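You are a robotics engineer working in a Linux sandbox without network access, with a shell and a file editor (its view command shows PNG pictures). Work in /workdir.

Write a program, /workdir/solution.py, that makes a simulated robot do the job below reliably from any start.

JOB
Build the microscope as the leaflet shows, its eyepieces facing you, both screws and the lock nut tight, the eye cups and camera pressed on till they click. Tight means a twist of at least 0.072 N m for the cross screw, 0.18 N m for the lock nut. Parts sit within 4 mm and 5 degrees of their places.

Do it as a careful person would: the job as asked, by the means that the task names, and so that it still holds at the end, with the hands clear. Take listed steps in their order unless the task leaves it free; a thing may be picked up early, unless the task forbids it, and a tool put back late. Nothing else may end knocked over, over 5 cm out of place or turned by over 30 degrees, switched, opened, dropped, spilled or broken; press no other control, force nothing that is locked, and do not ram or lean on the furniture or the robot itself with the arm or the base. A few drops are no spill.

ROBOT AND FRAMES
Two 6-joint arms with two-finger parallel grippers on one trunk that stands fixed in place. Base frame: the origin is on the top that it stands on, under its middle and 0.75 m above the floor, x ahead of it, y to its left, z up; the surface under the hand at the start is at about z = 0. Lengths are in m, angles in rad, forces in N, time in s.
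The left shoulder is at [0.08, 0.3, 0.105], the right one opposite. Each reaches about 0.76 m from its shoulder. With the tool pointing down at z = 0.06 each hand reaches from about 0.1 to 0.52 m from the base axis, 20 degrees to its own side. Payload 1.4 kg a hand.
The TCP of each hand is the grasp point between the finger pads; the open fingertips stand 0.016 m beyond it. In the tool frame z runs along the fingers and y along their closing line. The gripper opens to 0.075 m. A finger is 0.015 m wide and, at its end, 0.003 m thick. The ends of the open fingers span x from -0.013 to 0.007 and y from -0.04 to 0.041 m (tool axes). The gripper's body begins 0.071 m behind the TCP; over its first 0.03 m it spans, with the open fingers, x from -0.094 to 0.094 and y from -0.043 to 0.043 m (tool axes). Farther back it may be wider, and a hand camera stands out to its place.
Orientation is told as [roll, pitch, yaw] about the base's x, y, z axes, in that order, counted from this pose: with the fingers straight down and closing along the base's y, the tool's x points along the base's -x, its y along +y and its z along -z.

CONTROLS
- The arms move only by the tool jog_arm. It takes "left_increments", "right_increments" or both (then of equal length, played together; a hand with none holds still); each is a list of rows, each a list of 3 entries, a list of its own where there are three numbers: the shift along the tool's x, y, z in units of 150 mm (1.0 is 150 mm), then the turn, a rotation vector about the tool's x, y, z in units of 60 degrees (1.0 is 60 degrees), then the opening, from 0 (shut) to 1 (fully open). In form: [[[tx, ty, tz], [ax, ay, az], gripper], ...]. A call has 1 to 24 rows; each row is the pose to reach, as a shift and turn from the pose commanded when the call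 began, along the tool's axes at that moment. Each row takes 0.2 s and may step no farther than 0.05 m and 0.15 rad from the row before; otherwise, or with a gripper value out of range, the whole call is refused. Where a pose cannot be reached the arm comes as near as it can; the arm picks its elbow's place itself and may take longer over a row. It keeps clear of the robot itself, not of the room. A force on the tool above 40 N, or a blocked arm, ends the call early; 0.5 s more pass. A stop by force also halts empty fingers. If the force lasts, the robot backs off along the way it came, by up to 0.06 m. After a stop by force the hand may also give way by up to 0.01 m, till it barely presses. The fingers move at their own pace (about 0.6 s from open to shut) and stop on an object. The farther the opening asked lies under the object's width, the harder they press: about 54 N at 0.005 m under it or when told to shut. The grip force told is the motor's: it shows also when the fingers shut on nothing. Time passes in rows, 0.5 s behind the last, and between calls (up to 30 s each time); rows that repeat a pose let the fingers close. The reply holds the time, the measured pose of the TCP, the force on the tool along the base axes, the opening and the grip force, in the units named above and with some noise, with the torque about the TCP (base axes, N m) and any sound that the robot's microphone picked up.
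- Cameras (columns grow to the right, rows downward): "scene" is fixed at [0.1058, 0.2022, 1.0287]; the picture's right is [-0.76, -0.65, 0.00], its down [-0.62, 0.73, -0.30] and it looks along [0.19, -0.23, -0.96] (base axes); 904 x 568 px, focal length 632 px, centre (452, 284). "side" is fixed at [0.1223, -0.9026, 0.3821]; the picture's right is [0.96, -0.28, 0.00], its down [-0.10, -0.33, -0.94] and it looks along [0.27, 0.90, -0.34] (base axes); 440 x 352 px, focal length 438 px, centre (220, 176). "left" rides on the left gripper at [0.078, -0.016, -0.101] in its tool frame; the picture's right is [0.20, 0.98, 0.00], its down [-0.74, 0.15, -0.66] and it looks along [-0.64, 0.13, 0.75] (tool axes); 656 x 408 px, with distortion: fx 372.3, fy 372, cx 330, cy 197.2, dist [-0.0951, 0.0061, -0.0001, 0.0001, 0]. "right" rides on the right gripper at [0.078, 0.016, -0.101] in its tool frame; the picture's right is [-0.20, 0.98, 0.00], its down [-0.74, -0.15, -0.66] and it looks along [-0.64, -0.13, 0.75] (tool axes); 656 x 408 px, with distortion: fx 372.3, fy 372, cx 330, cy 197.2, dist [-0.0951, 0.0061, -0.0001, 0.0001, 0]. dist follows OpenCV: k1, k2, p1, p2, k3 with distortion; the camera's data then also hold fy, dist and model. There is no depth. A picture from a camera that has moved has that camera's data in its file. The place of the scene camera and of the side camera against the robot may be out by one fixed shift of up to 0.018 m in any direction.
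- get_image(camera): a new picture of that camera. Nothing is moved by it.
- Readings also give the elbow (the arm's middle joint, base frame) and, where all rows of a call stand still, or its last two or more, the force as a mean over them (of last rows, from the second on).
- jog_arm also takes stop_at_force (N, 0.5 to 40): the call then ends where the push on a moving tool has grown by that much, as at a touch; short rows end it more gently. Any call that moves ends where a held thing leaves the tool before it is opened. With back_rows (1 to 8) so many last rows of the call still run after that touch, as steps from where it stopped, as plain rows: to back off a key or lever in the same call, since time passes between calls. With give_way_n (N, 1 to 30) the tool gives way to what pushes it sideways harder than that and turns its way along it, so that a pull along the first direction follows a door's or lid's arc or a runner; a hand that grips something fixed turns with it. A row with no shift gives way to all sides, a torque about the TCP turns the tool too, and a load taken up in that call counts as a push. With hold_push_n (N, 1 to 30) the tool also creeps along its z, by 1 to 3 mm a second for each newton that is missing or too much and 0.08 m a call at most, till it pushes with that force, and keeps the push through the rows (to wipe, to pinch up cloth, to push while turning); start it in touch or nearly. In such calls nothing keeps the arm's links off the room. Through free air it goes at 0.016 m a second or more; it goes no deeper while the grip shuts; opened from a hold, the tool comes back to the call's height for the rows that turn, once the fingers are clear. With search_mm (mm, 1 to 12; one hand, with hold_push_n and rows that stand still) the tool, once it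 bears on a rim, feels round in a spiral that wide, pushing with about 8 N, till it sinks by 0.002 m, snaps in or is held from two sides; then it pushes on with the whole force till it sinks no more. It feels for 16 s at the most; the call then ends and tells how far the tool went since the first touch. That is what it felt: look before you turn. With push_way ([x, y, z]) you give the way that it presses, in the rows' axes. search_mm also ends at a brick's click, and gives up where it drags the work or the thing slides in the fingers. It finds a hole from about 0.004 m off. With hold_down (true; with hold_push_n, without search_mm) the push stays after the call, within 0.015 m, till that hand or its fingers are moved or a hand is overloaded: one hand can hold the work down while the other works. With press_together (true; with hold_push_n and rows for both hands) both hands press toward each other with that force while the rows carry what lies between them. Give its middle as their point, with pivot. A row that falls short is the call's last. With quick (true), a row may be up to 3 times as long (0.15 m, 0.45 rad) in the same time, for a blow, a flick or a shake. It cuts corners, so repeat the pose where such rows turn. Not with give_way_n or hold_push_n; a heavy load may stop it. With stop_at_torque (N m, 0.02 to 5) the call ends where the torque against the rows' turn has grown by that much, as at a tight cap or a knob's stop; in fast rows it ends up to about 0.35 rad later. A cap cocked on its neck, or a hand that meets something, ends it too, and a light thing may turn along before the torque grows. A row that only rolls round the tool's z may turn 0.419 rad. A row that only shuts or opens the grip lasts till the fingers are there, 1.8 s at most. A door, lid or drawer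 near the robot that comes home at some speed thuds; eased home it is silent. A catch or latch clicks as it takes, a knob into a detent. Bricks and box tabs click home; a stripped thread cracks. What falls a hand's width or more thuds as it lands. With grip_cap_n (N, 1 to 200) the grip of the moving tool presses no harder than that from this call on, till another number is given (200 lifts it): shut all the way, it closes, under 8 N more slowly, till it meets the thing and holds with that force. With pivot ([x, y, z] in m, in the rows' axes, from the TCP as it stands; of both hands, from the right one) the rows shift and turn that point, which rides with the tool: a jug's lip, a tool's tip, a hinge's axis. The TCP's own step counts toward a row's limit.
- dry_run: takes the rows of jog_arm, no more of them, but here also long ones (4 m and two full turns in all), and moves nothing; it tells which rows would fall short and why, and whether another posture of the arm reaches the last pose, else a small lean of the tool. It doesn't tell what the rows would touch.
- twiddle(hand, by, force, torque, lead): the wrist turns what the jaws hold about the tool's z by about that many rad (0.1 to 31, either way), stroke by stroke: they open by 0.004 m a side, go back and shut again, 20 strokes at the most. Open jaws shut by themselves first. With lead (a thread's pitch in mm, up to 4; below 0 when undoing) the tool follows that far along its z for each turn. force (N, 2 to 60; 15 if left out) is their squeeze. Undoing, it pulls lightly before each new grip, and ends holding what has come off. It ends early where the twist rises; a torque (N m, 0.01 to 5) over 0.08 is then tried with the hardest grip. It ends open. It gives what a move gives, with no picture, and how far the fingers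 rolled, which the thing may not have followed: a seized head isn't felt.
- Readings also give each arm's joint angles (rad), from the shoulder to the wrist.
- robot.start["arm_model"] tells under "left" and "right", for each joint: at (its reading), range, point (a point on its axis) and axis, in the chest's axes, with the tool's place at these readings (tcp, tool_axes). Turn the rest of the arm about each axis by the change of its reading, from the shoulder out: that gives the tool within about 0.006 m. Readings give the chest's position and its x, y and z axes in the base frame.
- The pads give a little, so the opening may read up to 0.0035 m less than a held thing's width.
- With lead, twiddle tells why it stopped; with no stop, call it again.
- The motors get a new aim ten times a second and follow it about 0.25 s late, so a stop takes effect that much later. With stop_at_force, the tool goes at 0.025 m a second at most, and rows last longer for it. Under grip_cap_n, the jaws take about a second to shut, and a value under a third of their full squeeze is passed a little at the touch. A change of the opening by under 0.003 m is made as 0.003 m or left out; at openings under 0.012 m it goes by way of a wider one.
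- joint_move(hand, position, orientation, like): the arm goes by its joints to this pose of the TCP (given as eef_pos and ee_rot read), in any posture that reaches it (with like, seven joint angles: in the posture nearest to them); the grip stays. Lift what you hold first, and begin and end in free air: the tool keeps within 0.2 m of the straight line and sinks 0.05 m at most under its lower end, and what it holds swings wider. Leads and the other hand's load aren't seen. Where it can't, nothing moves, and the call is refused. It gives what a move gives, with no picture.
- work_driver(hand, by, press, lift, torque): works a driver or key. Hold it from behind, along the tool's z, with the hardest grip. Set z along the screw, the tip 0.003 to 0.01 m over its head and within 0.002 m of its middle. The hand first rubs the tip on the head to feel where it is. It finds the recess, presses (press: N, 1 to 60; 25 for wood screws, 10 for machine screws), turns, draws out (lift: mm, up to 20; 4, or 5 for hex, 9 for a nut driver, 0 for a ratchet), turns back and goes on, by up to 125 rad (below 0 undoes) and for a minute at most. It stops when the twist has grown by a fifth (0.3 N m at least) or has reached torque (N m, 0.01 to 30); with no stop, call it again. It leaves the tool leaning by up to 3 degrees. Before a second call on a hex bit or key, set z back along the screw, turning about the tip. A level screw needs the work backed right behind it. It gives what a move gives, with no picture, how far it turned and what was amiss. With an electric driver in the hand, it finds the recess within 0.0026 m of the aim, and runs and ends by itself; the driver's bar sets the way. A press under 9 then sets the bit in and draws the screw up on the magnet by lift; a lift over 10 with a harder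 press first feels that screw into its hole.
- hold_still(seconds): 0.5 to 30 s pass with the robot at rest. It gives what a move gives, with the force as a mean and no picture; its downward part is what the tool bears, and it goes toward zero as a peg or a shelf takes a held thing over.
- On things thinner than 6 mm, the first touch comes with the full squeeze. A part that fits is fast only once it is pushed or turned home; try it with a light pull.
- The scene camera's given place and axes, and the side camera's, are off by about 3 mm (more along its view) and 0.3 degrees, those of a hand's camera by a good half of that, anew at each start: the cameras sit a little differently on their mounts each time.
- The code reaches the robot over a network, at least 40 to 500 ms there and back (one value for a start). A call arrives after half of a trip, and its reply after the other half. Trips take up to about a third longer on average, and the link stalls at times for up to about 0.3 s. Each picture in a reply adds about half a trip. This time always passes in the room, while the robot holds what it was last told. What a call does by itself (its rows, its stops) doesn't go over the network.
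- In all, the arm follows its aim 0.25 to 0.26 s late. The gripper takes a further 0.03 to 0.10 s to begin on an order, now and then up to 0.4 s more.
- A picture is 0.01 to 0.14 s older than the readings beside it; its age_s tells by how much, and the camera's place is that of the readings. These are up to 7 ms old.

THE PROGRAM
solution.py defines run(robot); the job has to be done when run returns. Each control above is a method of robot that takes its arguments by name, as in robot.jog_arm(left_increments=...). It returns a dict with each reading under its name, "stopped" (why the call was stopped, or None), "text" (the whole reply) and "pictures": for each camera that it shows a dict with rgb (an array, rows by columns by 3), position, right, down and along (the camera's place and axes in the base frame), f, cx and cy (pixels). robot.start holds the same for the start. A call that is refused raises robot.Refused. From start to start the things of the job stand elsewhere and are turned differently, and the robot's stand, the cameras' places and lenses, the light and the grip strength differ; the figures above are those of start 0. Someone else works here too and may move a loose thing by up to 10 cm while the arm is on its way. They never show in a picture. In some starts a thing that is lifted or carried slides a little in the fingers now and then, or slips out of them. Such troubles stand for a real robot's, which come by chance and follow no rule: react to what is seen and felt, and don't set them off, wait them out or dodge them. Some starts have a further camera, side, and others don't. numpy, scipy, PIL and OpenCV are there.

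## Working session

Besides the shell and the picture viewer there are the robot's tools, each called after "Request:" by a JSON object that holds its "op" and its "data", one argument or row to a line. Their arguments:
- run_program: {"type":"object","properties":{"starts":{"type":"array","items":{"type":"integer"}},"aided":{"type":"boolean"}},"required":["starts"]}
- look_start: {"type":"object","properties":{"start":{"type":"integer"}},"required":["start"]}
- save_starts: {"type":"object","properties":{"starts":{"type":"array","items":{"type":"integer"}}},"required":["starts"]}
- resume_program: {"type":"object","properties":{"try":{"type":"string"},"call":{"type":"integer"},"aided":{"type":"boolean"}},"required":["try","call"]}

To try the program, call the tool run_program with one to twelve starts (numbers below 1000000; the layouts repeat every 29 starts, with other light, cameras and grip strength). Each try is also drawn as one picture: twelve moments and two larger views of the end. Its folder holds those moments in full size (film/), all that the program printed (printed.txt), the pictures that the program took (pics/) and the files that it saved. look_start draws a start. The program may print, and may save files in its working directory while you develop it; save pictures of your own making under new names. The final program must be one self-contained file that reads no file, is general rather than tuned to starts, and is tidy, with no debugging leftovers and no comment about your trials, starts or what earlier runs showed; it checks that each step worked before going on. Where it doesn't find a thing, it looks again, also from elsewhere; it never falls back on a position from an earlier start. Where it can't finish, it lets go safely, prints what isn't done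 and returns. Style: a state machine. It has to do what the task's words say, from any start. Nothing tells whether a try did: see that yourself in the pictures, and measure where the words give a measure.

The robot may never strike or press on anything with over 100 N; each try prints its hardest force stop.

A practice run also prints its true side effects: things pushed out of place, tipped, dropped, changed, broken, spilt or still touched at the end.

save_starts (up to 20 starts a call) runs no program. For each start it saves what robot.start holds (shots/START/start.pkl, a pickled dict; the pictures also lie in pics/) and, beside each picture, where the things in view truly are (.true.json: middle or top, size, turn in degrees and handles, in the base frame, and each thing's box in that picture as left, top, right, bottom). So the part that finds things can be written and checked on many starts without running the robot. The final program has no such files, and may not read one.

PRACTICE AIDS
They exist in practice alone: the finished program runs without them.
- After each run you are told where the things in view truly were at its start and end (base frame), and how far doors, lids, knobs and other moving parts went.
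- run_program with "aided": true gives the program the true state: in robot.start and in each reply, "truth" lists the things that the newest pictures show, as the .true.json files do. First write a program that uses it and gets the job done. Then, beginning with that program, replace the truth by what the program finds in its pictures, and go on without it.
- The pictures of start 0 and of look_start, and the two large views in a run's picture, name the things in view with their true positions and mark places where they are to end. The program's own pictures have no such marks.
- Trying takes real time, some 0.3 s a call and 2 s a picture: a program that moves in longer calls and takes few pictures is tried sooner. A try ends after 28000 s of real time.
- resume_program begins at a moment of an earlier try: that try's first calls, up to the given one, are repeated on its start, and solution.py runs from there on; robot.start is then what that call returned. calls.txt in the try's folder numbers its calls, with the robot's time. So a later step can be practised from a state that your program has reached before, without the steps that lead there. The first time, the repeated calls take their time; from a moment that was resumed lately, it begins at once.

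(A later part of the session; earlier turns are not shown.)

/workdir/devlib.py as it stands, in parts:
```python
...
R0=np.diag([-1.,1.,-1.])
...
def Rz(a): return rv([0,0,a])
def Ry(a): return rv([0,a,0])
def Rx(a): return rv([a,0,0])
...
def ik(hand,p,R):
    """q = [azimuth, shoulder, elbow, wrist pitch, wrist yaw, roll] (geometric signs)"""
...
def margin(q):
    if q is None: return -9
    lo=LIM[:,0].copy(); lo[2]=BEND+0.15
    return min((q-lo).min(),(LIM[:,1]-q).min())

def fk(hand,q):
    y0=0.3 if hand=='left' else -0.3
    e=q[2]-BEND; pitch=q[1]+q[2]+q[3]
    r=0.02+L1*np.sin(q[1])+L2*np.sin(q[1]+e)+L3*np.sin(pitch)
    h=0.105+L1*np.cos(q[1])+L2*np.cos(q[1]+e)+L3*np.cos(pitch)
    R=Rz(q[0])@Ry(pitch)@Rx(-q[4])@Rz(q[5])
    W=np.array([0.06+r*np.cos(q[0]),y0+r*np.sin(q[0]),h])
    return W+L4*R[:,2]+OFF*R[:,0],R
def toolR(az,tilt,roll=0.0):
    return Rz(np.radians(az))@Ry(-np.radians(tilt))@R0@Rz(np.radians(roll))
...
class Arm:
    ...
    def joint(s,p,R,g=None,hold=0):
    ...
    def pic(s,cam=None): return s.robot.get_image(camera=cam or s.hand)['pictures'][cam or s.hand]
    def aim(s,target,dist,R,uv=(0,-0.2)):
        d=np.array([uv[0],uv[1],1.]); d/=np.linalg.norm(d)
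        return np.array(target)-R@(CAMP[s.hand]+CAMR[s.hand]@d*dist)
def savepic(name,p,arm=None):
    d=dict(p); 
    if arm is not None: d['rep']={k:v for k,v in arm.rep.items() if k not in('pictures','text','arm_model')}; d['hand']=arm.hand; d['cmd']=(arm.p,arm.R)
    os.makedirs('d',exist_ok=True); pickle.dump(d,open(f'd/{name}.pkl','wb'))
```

Request:
{"op": "run_program", "data": {
  "starts": [0],
  "aided": true
}}

```text
start 0: the program ran to its end; ended at 421 s after 265 calls; force stops 0; side effects: none; picture: runs/007_start0/film.png
truly, at the start (base frame, m): microscope base middle [0.333, -0.063, 0.015], turned -89.0 degrees; stage disc middle [0.175, 0.202, 0.004], turned 153.0 degrees; stage clip middle [0.501, -0.084, 0.009], turned -89.0 degrees; stage clip middle [0.136, 0.104, 0.009], turned 96.0 degrees; upright column middle [0.575, 0.214, 0.089], turned 10.0 degrees; long spacer middle [0.452, 0.286, 0.035], turned -13.0 degrees; ring lamp middle [0.392, 0.11, 0.01], turned 180.0 degrees; short spacer middle [0.544, 0.324, 0.01], turned -137.0 degrees; focus arm middle [0.324, 0.249, 0.025], turned -104.0 degrees; zoom barrel middle [0.485, -0.23, 0.051], turned -99.0 degrees; binocular head middle [0.423, -0.344, 0.031], turned 11.0 degrees; eyepiece middle [0.55, -0.415, 0.022], turned -94.0 degrees; eyepiece middle [0.31, -0.38, 0.022], turned 139.0 degrees; camera tube middle [0.364, -0.206, 0.021], turned -98.0 degrees; cross screw middle [0.206, -0.11, 0.004], turned 32.0 degrees; cross screw middle [0.258, -0.312, 0.004], turned -133.0 degrees
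truly, at the end (base frame, m): microscope base middle [0.333, -0.063, 0.015], turned -89.0 degrees; stage disc middle [0.2, 0.128, 0.004], turned 143.0 degrees; stage clip middle [0.501, -0.084, 0.009], turned -89.0 degrees; stage clip middle [0.136, 0.104, 0.009], turned 96.0 degrees; upright column middle [0.575, 0.214, 0.089], turned 10.0 degrees; long spacer middle [0.452, 0.286, 0.035], turned -13.0 degrees; ring lamp middle [0.392, 0.11, 0.01], turned 180.0 degrees; short spacer middle [0.544, 0.324, 0.01], turned -137.0 degrees; focus arm middle [0.324, 0.249, 0.025], turned -104.0 degrees; zoom barrel middle [0.485, -0.23, 0.051], turned -99.0 degrees; binocular head middle [0.423, -0.344, 0.031], turned 11.0 degrees; eyepiece middle [0.55, -0.415, 0.022], turned -94.0 degrees; eyepiece middle [0.31, -0.38, 0.022], turned 139.0 degrees; camera tube middle [0.364, -0.206, 0.021], turned -98.0 degrees; cross screw middle [0.206, -0.11, 0.004], turned 32.0 degrees; cross screw middle [0.258, -0.312, 0.004], turned -133.0 degrees
  ! right None ["right hand out of reach, approached as far as the arm can: row 7 (row 7: the arm would meet the robot's body; short by 0.031 m and 0.035 rad)"]
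  ! right None ['right hand out of reach, approached as far as the arm can: row 3 (row 3: joint 4 at its end (1 is at the shoulder); short by 0.015 m and 0.07 rad)']
  ! left None ["left hand out of reach, approached as far as the arm can: row 7 (row 7: the arm would meet the robot's body; short by 0.018 m and 0.017 rad)"]
  ! left None ["left hand out of reach, approached as far as the arm can: row 7 (row 7: the arm would meet the robot's body; short by 0.004 m and 0.017 rad)"]
  ! left None ["left hand out of reach, approached as far as the arm can: row 7 (row 7: the arm would meet the robot's body; short by 0.014 m and 0.017 rad)"]
no view upright_column4 0
no view upright_column4 1
no view upright_column4 2
  ! left None ['left hand out of reach, approached as far as the arm can: row 4 (row 4: joint 4 at its end (1 is at the shoulder); short by 0.011 m and 0.14 rad)']
  ! right None ['right hand out of reach, approached as far as the arm can: row 9 (row 9: joint 6 at its end (1 is at the shoulder); short by 0.001 m and 0.07 rad)']
```

```bash
cd /workdir; mkdir -p cu; cp runs/006_start0/d/* runs/007_start0/d/* cu/; cat > vt.py <<'E'
import cv2, numpy as np, pickle, glob, os
def load(n,d='cu'): return pickle.load(open(f'{d}/{n}.pkl','rb'))
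def bgr(p): return np.ascontiguousarray(p['rgb'][:,:,::-1])
def gam(im,g=0.7): return (255*(im/255.)**g).astype(np.uint8)
def tile(ims,cols,name):
    h=max(i.shape[0] for i in ims); w=max(i.shape[1] for i in ims)
    ims=[cv2.copyMakeBorder(i,0,h-i.shape[0],0,w-i.shape[1],0) for i in ims]
    while len(ims)%cols: ims.append(ims[0]*0)
    cv2.imwrite(name,np.vstack([np.hstack(ims[i:i+cols]) for i in range(0,len(ims),cols)]))
def crop(im,cx,cy,w,h,s,rot=True):
    M=np.array([[s,0,w*s/2-cx*s],[0,s,h*s/2-cy*s]],float)
    o=cv2.warpAffine(im,M,(int(w*s),int(h*s)),flags=cv2.INTER_CUBIC)
    return cv2.rotate(o,cv2.ROTATE_180) if rot else o
E
python3 - <<'E'
from vt import *
tile([cv2.rotate(gam(bgr(load(f'grip_{k}'))),cv2.ROTATE_180) for k in range(6)],3,'v/a.png')
ims=[]
for n in ('microscope_base0','upright_column4','driver'):
    for k in range(4):
        if os.path.exists(f'cu/{n}_{k}.pkl'): ims.append(cv2.rotate(gam(bgr(load(f'{n}_{k}')),0.9),cv2.ROTATE_180))
tile(ims,3,'v/b.png')
E
```

```text
cp: will not overwrite just-created 'cu/cam_0.pkl' with 'runs/007_start0/d/cam_0.pkl'
cp: will not overwrite just-created 'cu/cam_1.pkl' with 'runs/007_start0/d/cam_1.pkl'
cp: will not overwrite just-created 'cu/cam_2.pkl' with 'runs/007_start0/d/cam_2.pkl'
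```

View /workdir/v/a.png

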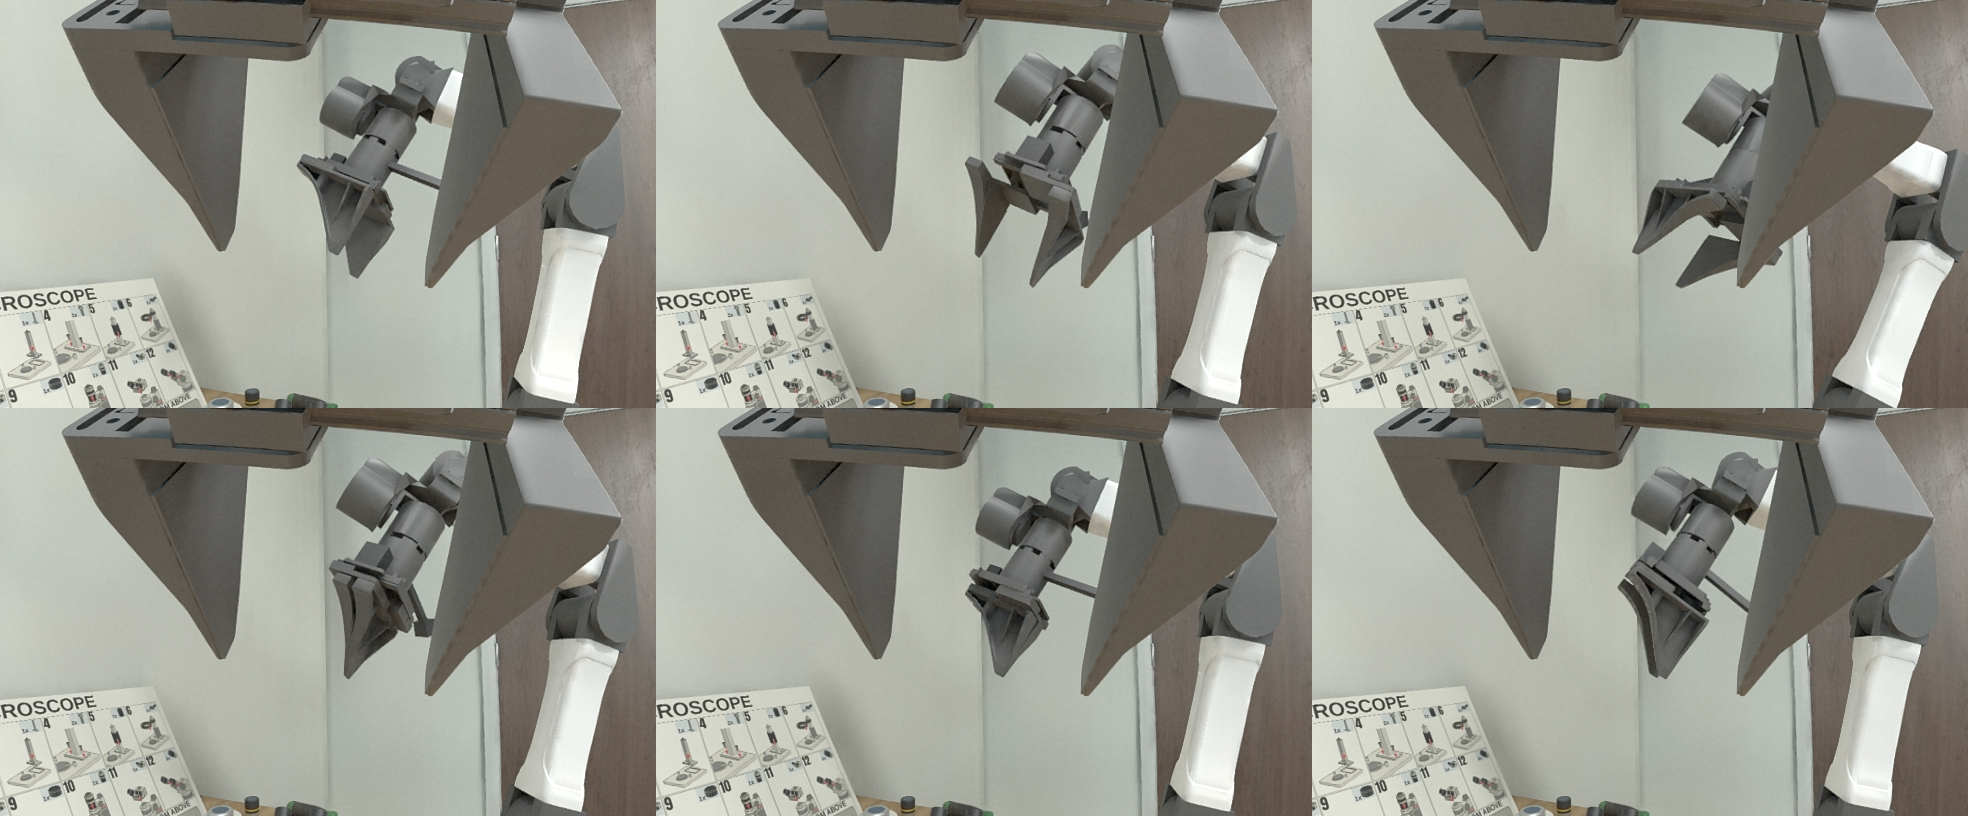

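View /workdir/v/b.png

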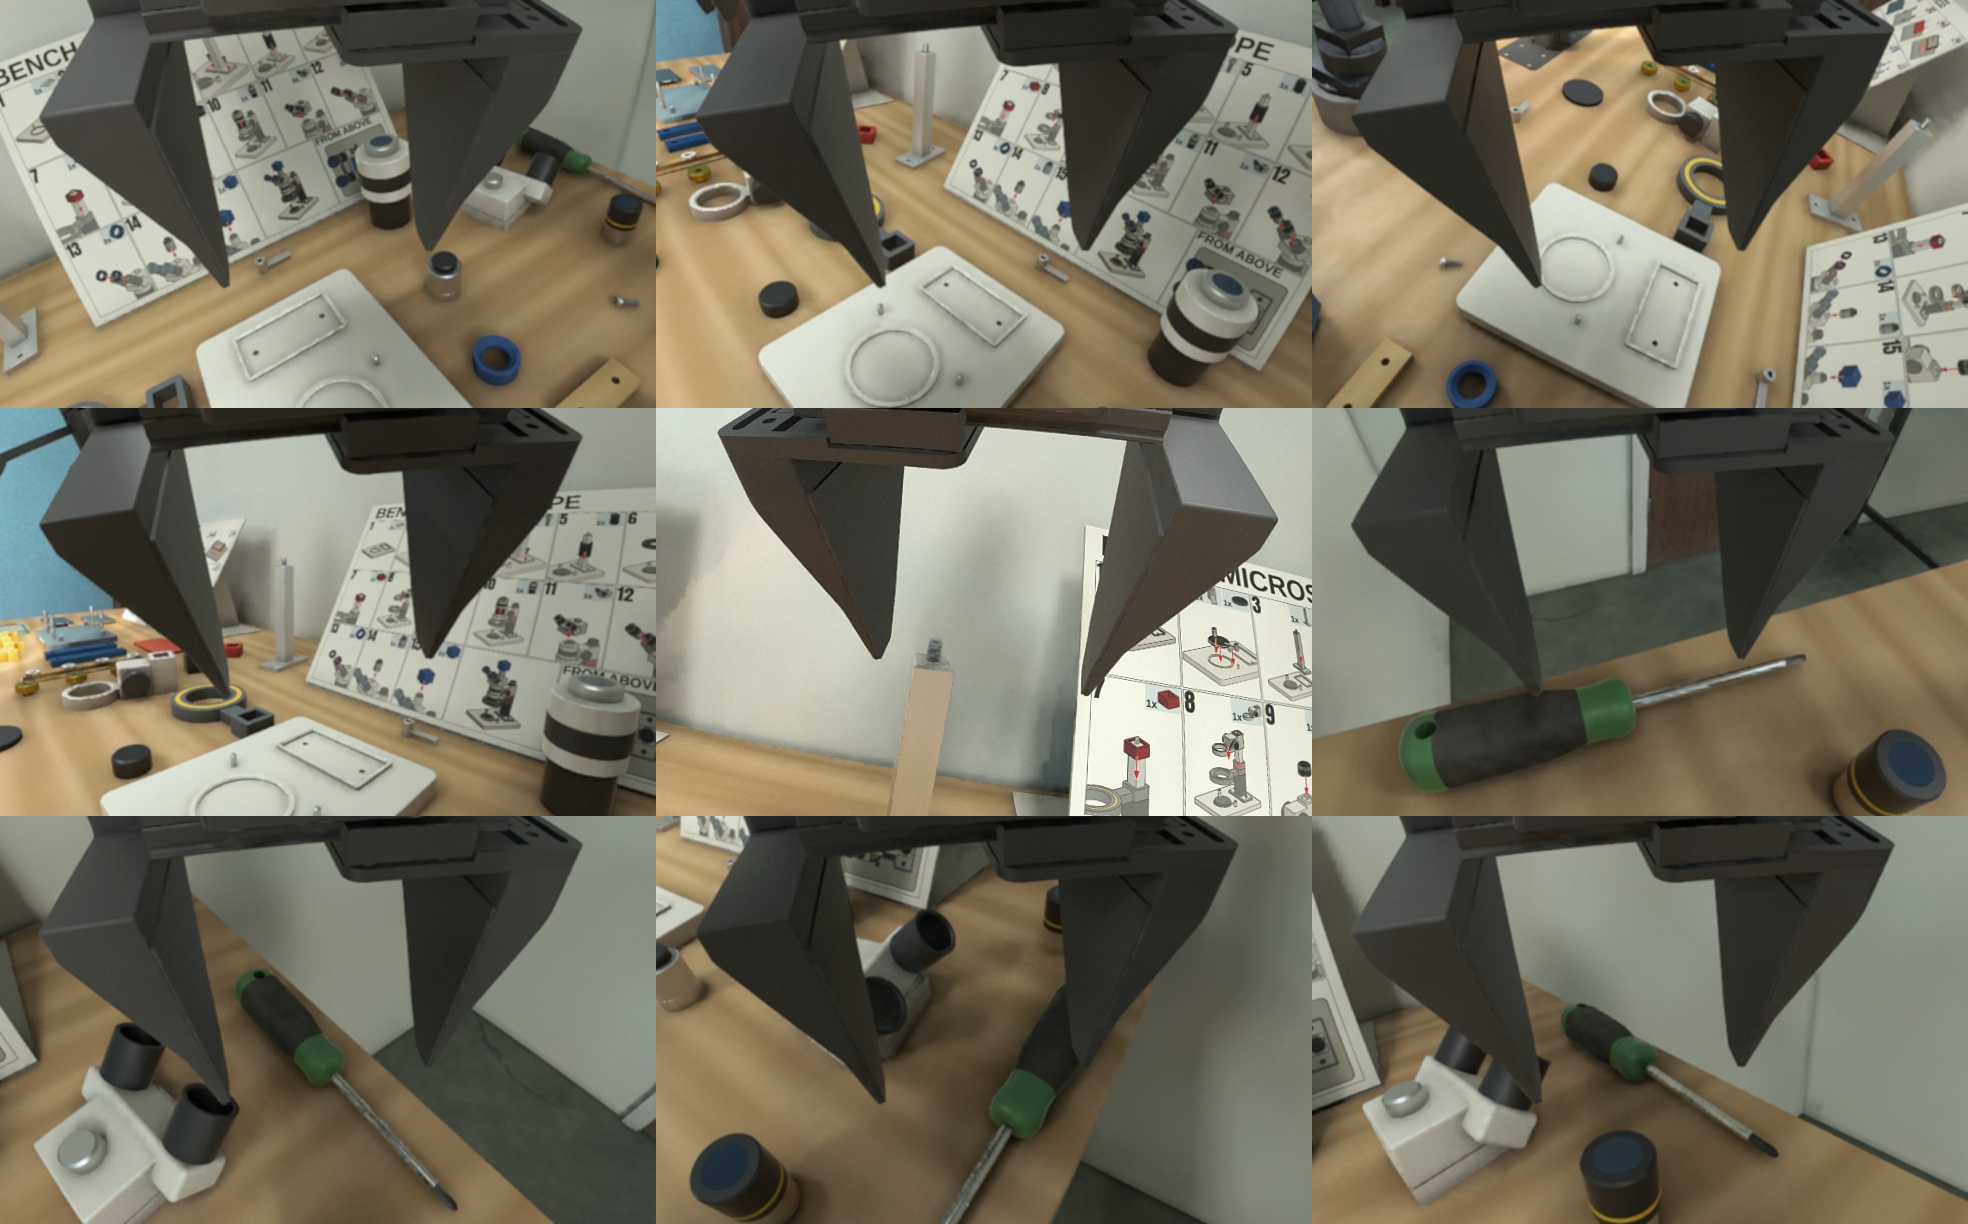

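```bash
cd /workdir; ls cu | sed 's/_[0-9].pkl//' | sort -u | tr '\n' ' '; python3 - <<'E'
from vt import *
def sheet(names,out,w=200,h=170,s=2.4,cy=100):
    ims=[]
    for n in names:
        for k in range(4):
            if os.path.exists(f'cu/{n}_{k}.pkl'): ims.append(crop(gam(bgr(load(f'{n}_{k}')),0.75),330,cy,w,h,s))
            else: ims.append(np.zeros((10,10,3),np.uint8))
    tile(ims,4,out)
sheet(['stage_clip3','cross_screw14','nut','stage_disc1'],'v/a.png',cy=95)
sheet(['eyepiece12','cupa','camera_tube13','cam'],'v/b.png',cy=95)
sheet(['focus_arm8','ring_lamp6','binocular_head10','zoom_barrel9'],'v/c.png',w=320,h=230,s=1.5,cy=115)
E
```

```text
binocular_head10 block cam camera_tube13 cross_screw14 cross_screw15 cupa driver eyepiece11 eyepiece12 focus_arm8 grip gripown long_spacer5 microscope_base0 nut ring_lamp6 short_spacer7 stage_clip2 stage_clip3 stage_disc1 upright_column4 zoom_barrel9 
```

View /workdir/v/a.png

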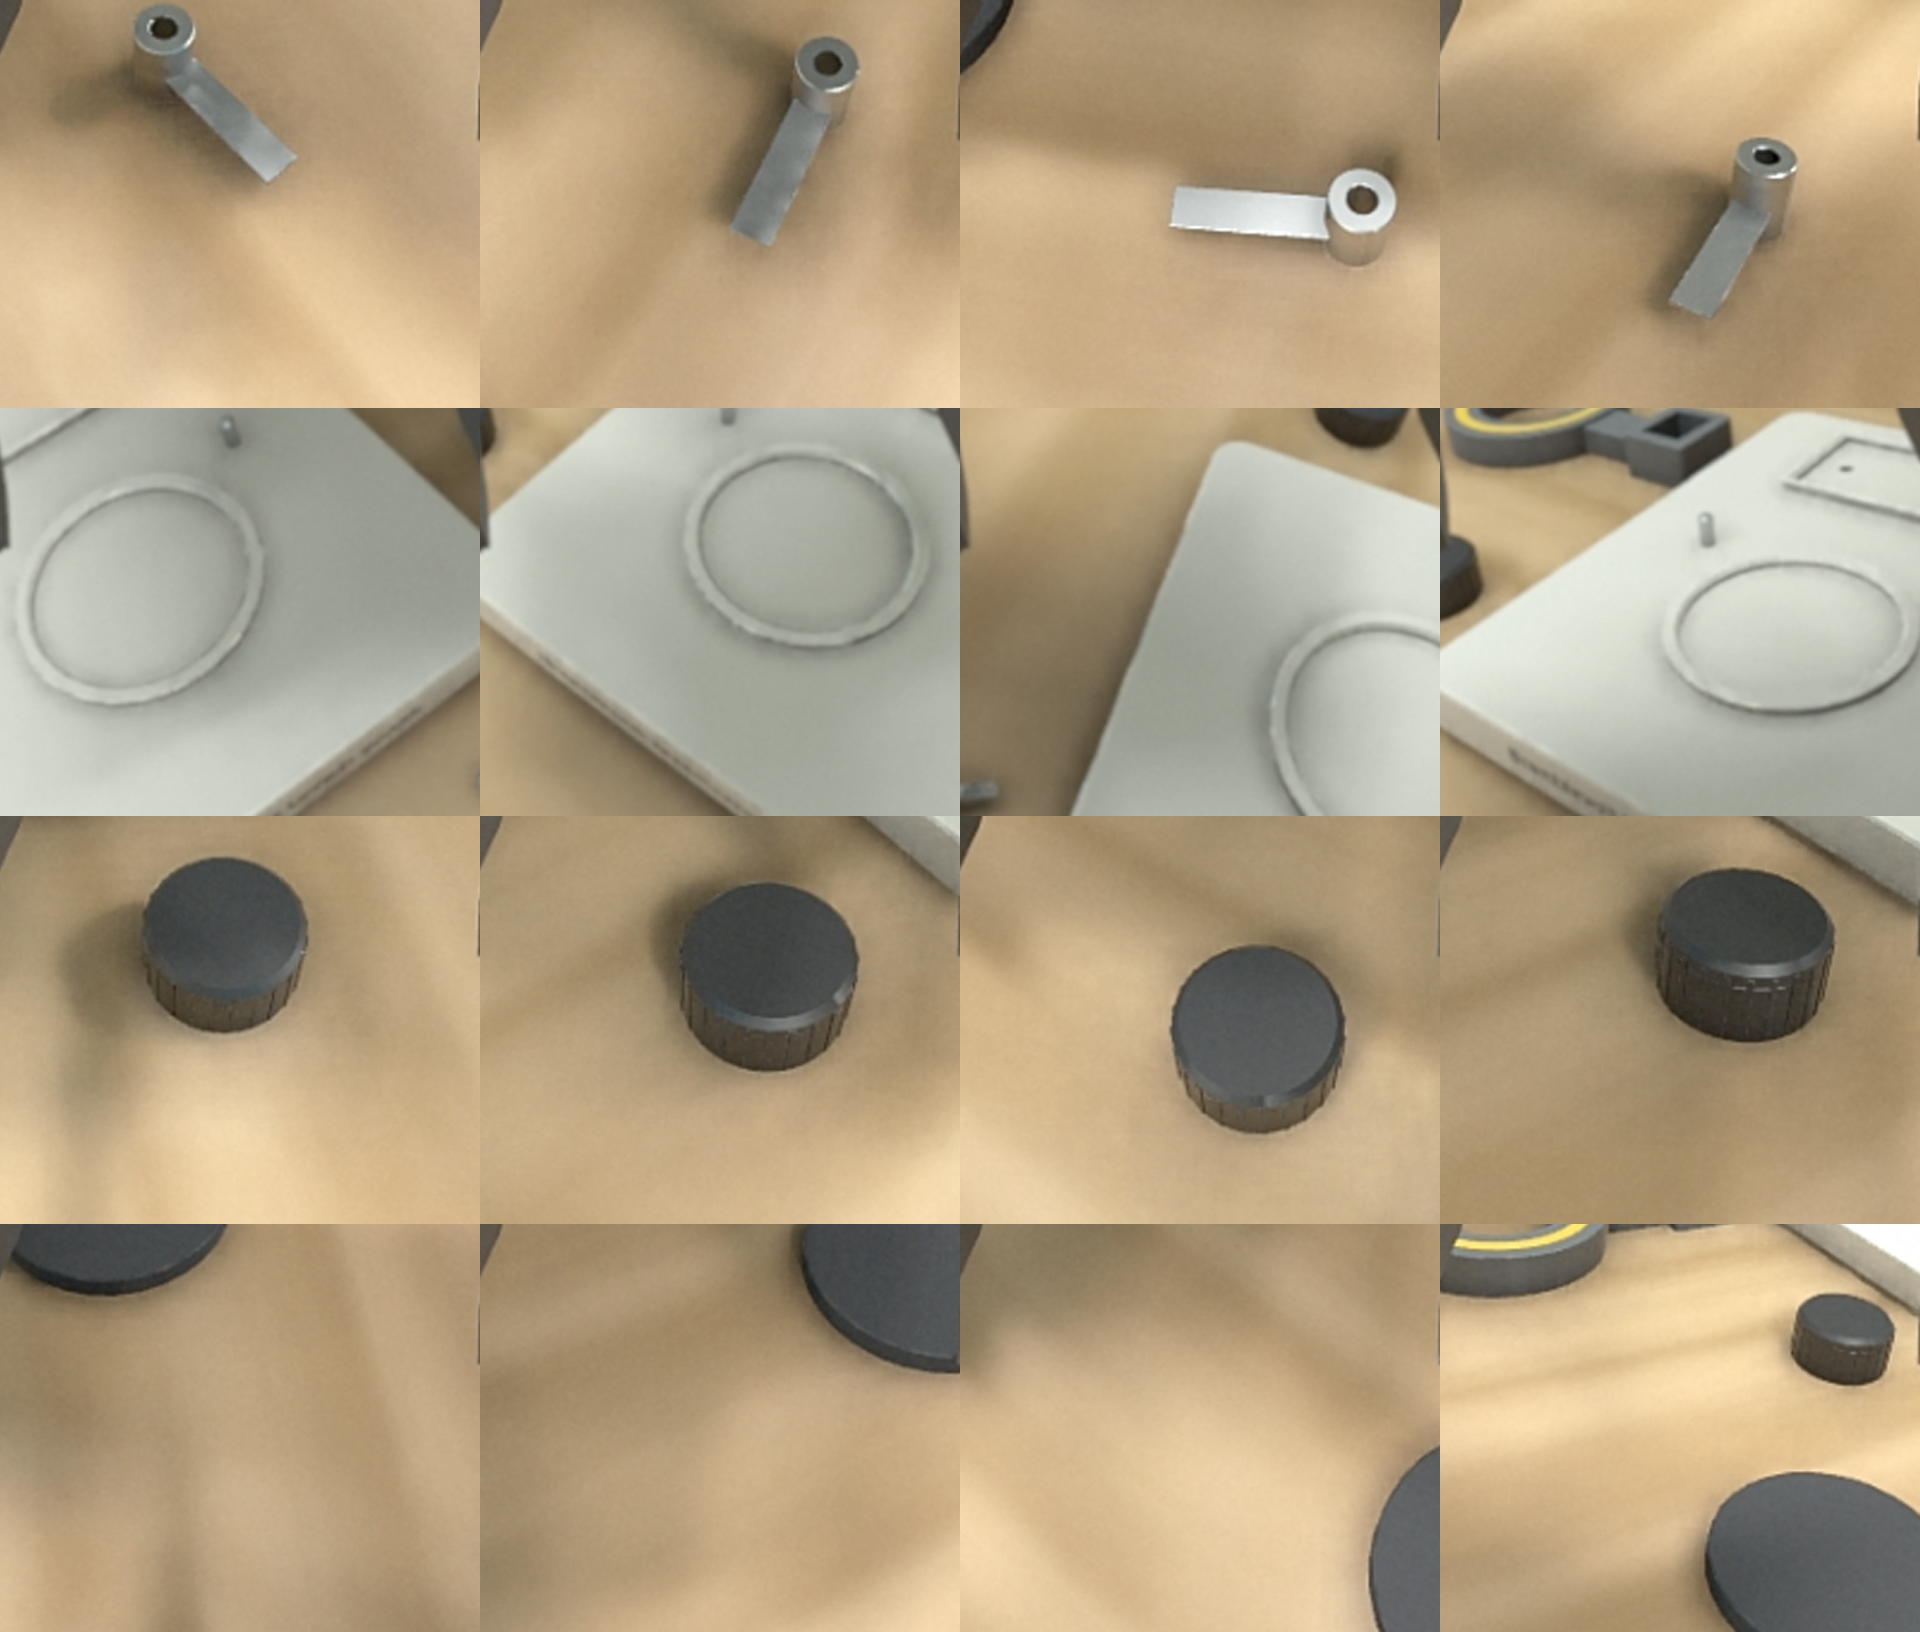

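View /workdir/v/b.png

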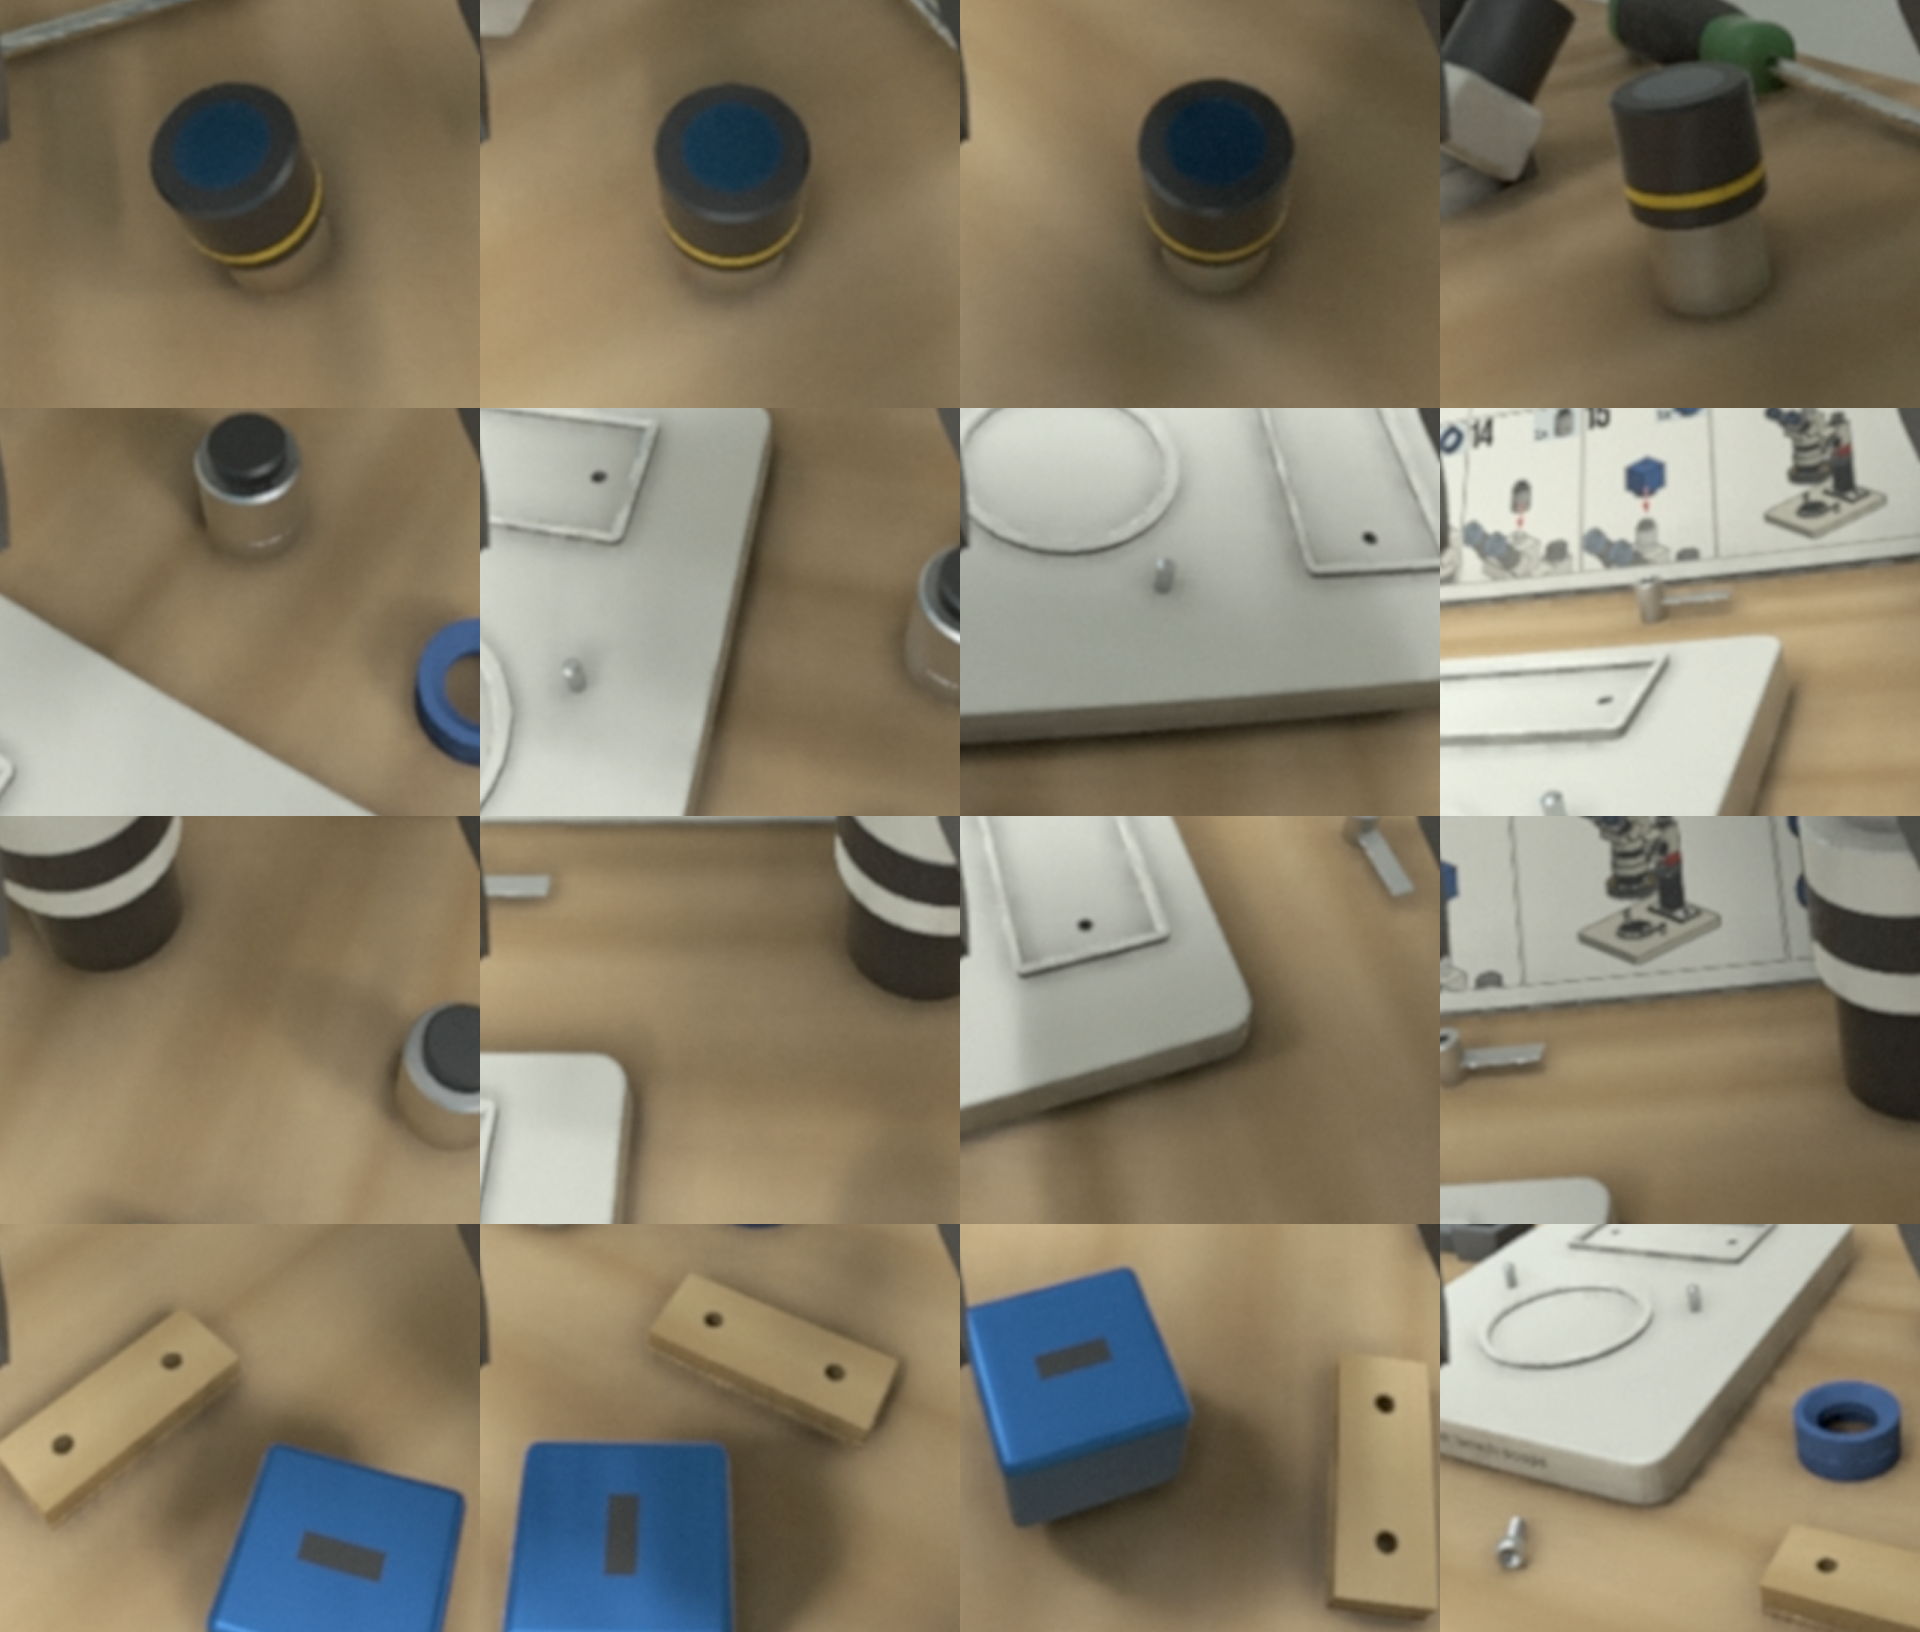

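View /workdir/v/c.png

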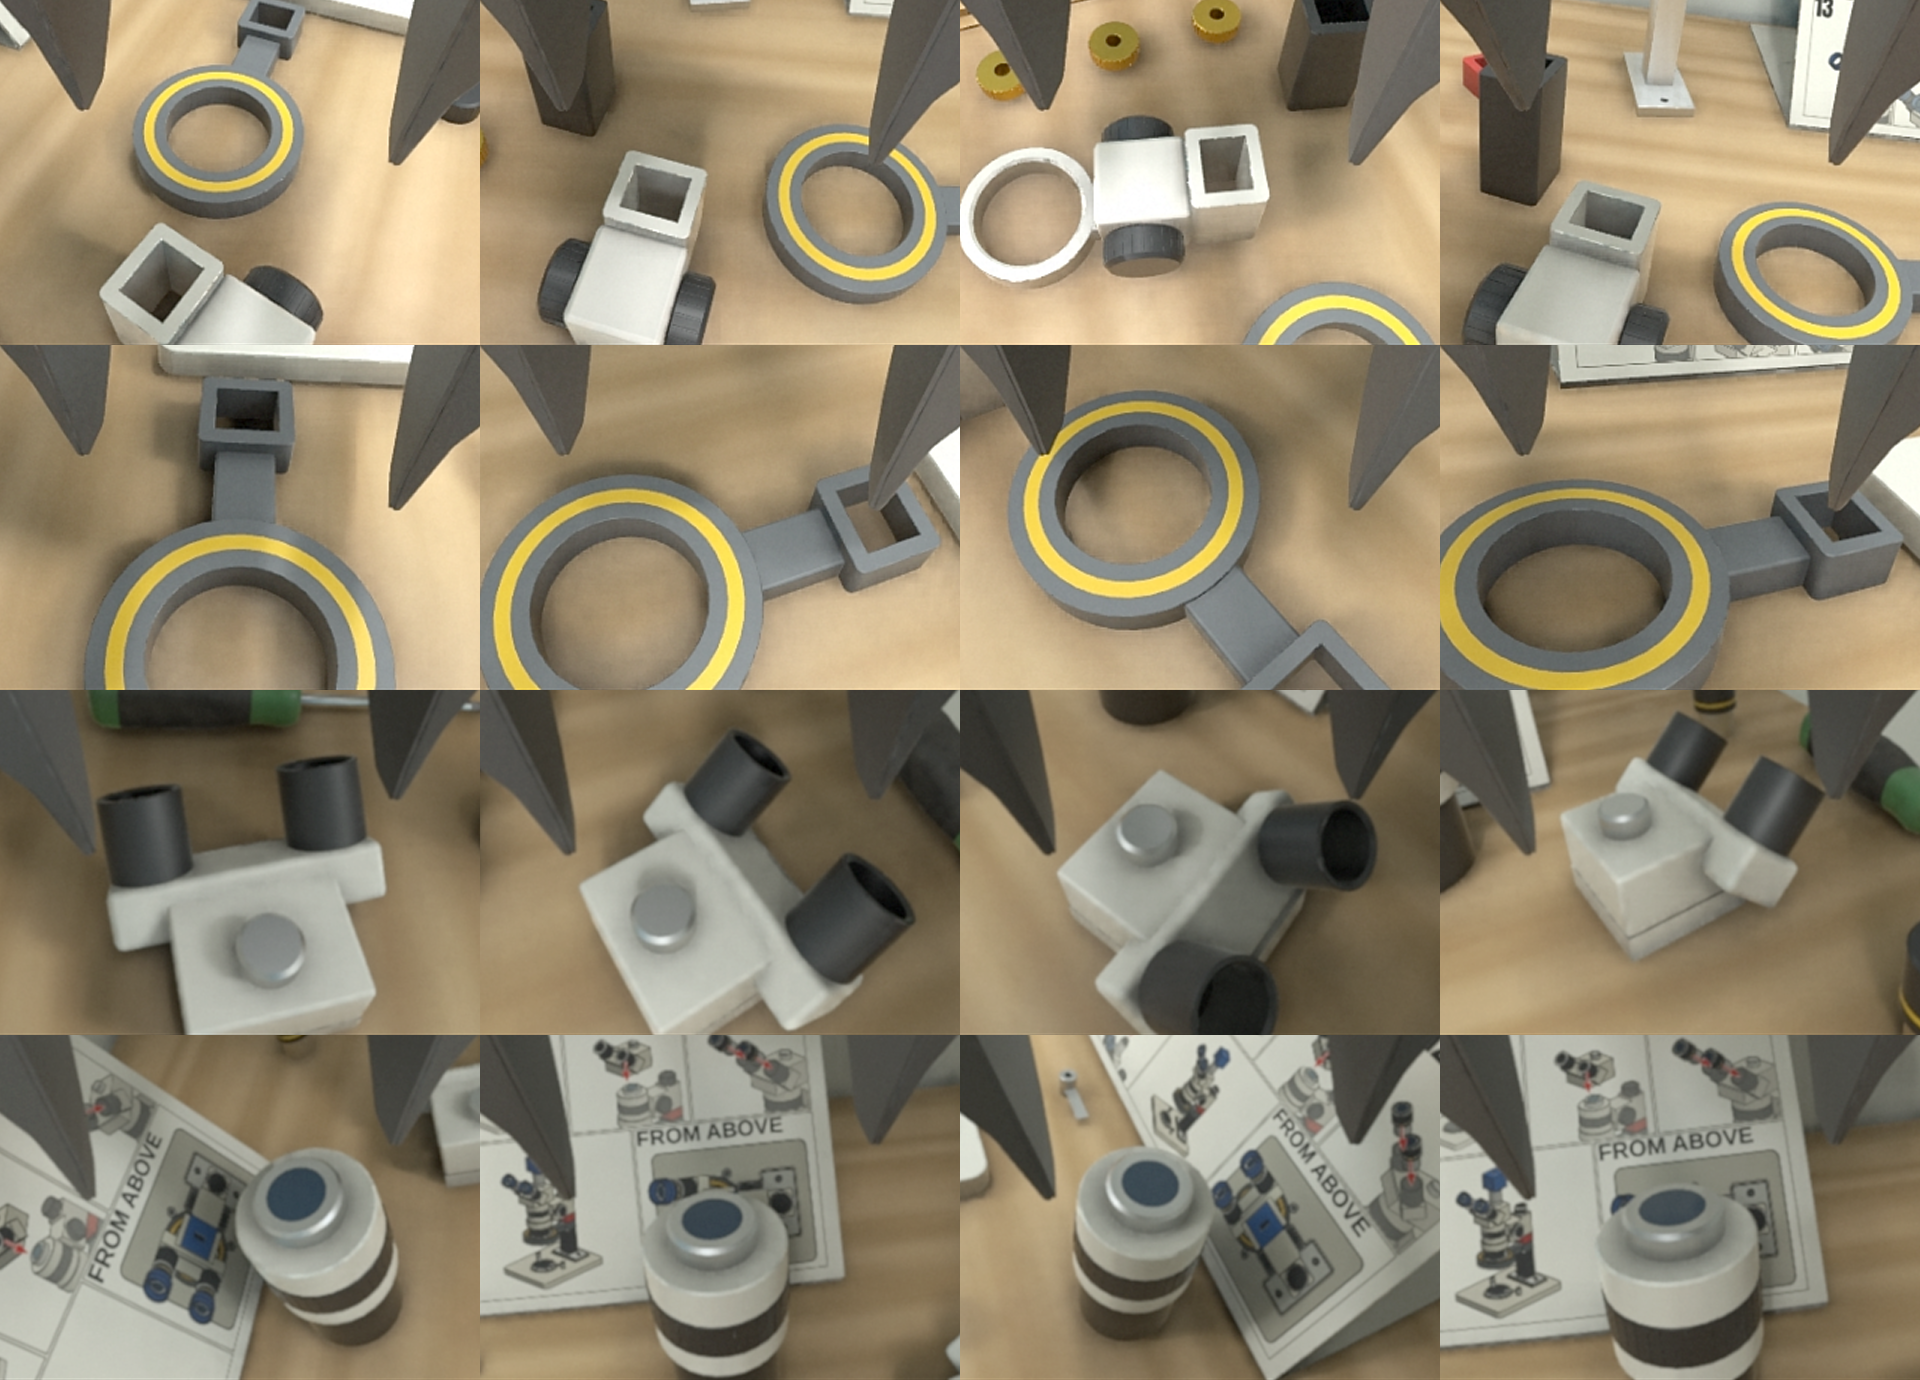

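```bash
cd /workdir
cat > solution.py <<'E'
import sys; sys.path.insert(0,'/workdir')
from devlib import *
def run(robot):
    rng=np.random.default_rng(1)
    a=Arm(robot,'right')
    tr=robot.start['truth']; tr=tr if isinstance(tr,list) else tr['things']
    pickle.dump(tr,open('truth.pkl','wb'))
    c=np.array([t for t in tr if t['name']=='microscope base'][0]['centre'])
    tall=[(t['centre'][0],t['centre'][1],t['foot_top_z'][1],max(t['size'][:2])/2) for t in tr]
    def clear(p,R):
        pts=[p+R@np.array(v) for v in ([0,.04,.016],[0,-.04,.016],[.09,0,-.1],[-.09,0,-.075],[-.04,.04,-.04],[-.04,-.04,-.04],[0,0,-.07])]
        for q in pts:
            if q[2]<0.075: return False
            if q[0]>.48+.59*q[2]: return False
            for x,y,h,r in tall:
                if np.hypot(q[0]-x,q[1]-y)<r+0.04 and q[2]<h+0.03: return False
        return True
    a.joint(a.p+[0,0,0.1],Rz(ik('right',a.p,a.R)[0])@Ry(-0.5)@Rz(-ik('right',a.p,a.R)[0])@a.R)
    for k,g in enumerate((1,0.75,0.5,0.25,0.1,0)):
        a.joint([0.35,-0.45,0.35],toolR(-20,70),g=g,hold=4); savepic(f'fing_right_{k}',a.pic(),a)
    b=Arm(robot,'left')
    for k,g in enumerate((1,0.75,0.5,0.25,0.1,0)):
        b.joint([0.35,0.3,0.35],toolR(0,70),g=g,hold=4); savepic(f'fing_left_{k}',b.pic(),b)
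    a.joint([0.35,-0.35,0.25],toolR(0,30),g=1)
    az0=np.degrees(np.arctan2(c[1]+0.3,c[0]-0.06)); k=0
    while k<60:
        R=Rz(np.radians(az0+rng.uniform(-60,60)))@Ry(-np.radians(rng.uniform(-8,42)))@Rx(np.radians(rng.uniform(-20,20)))@Rz(np.radians(rng.uniform(-70,70)))@R0
        p=a.aim(c,rng.uniform(0.17,0.36),R,(rng.uniform(-.25,.25),rng.uniform(-.3,-.05)))
        q=ik('right',p,R)
        if margin(q)<0.06 or not clear(p,R) or np.hypot(p[0]-.06,p[1]+.3)<0.2: continue
        q0=ik('right',a.p,a.R)
        if not all(clear(*fk('right',q0+(q-q0)*s)) for s in np.linspace(0,1,12)): continue
        a.joint(p,R,hold=1); savepic(f'cal_{k}',a.pic(),a); k+=1
E
```

```text
(no output)
```

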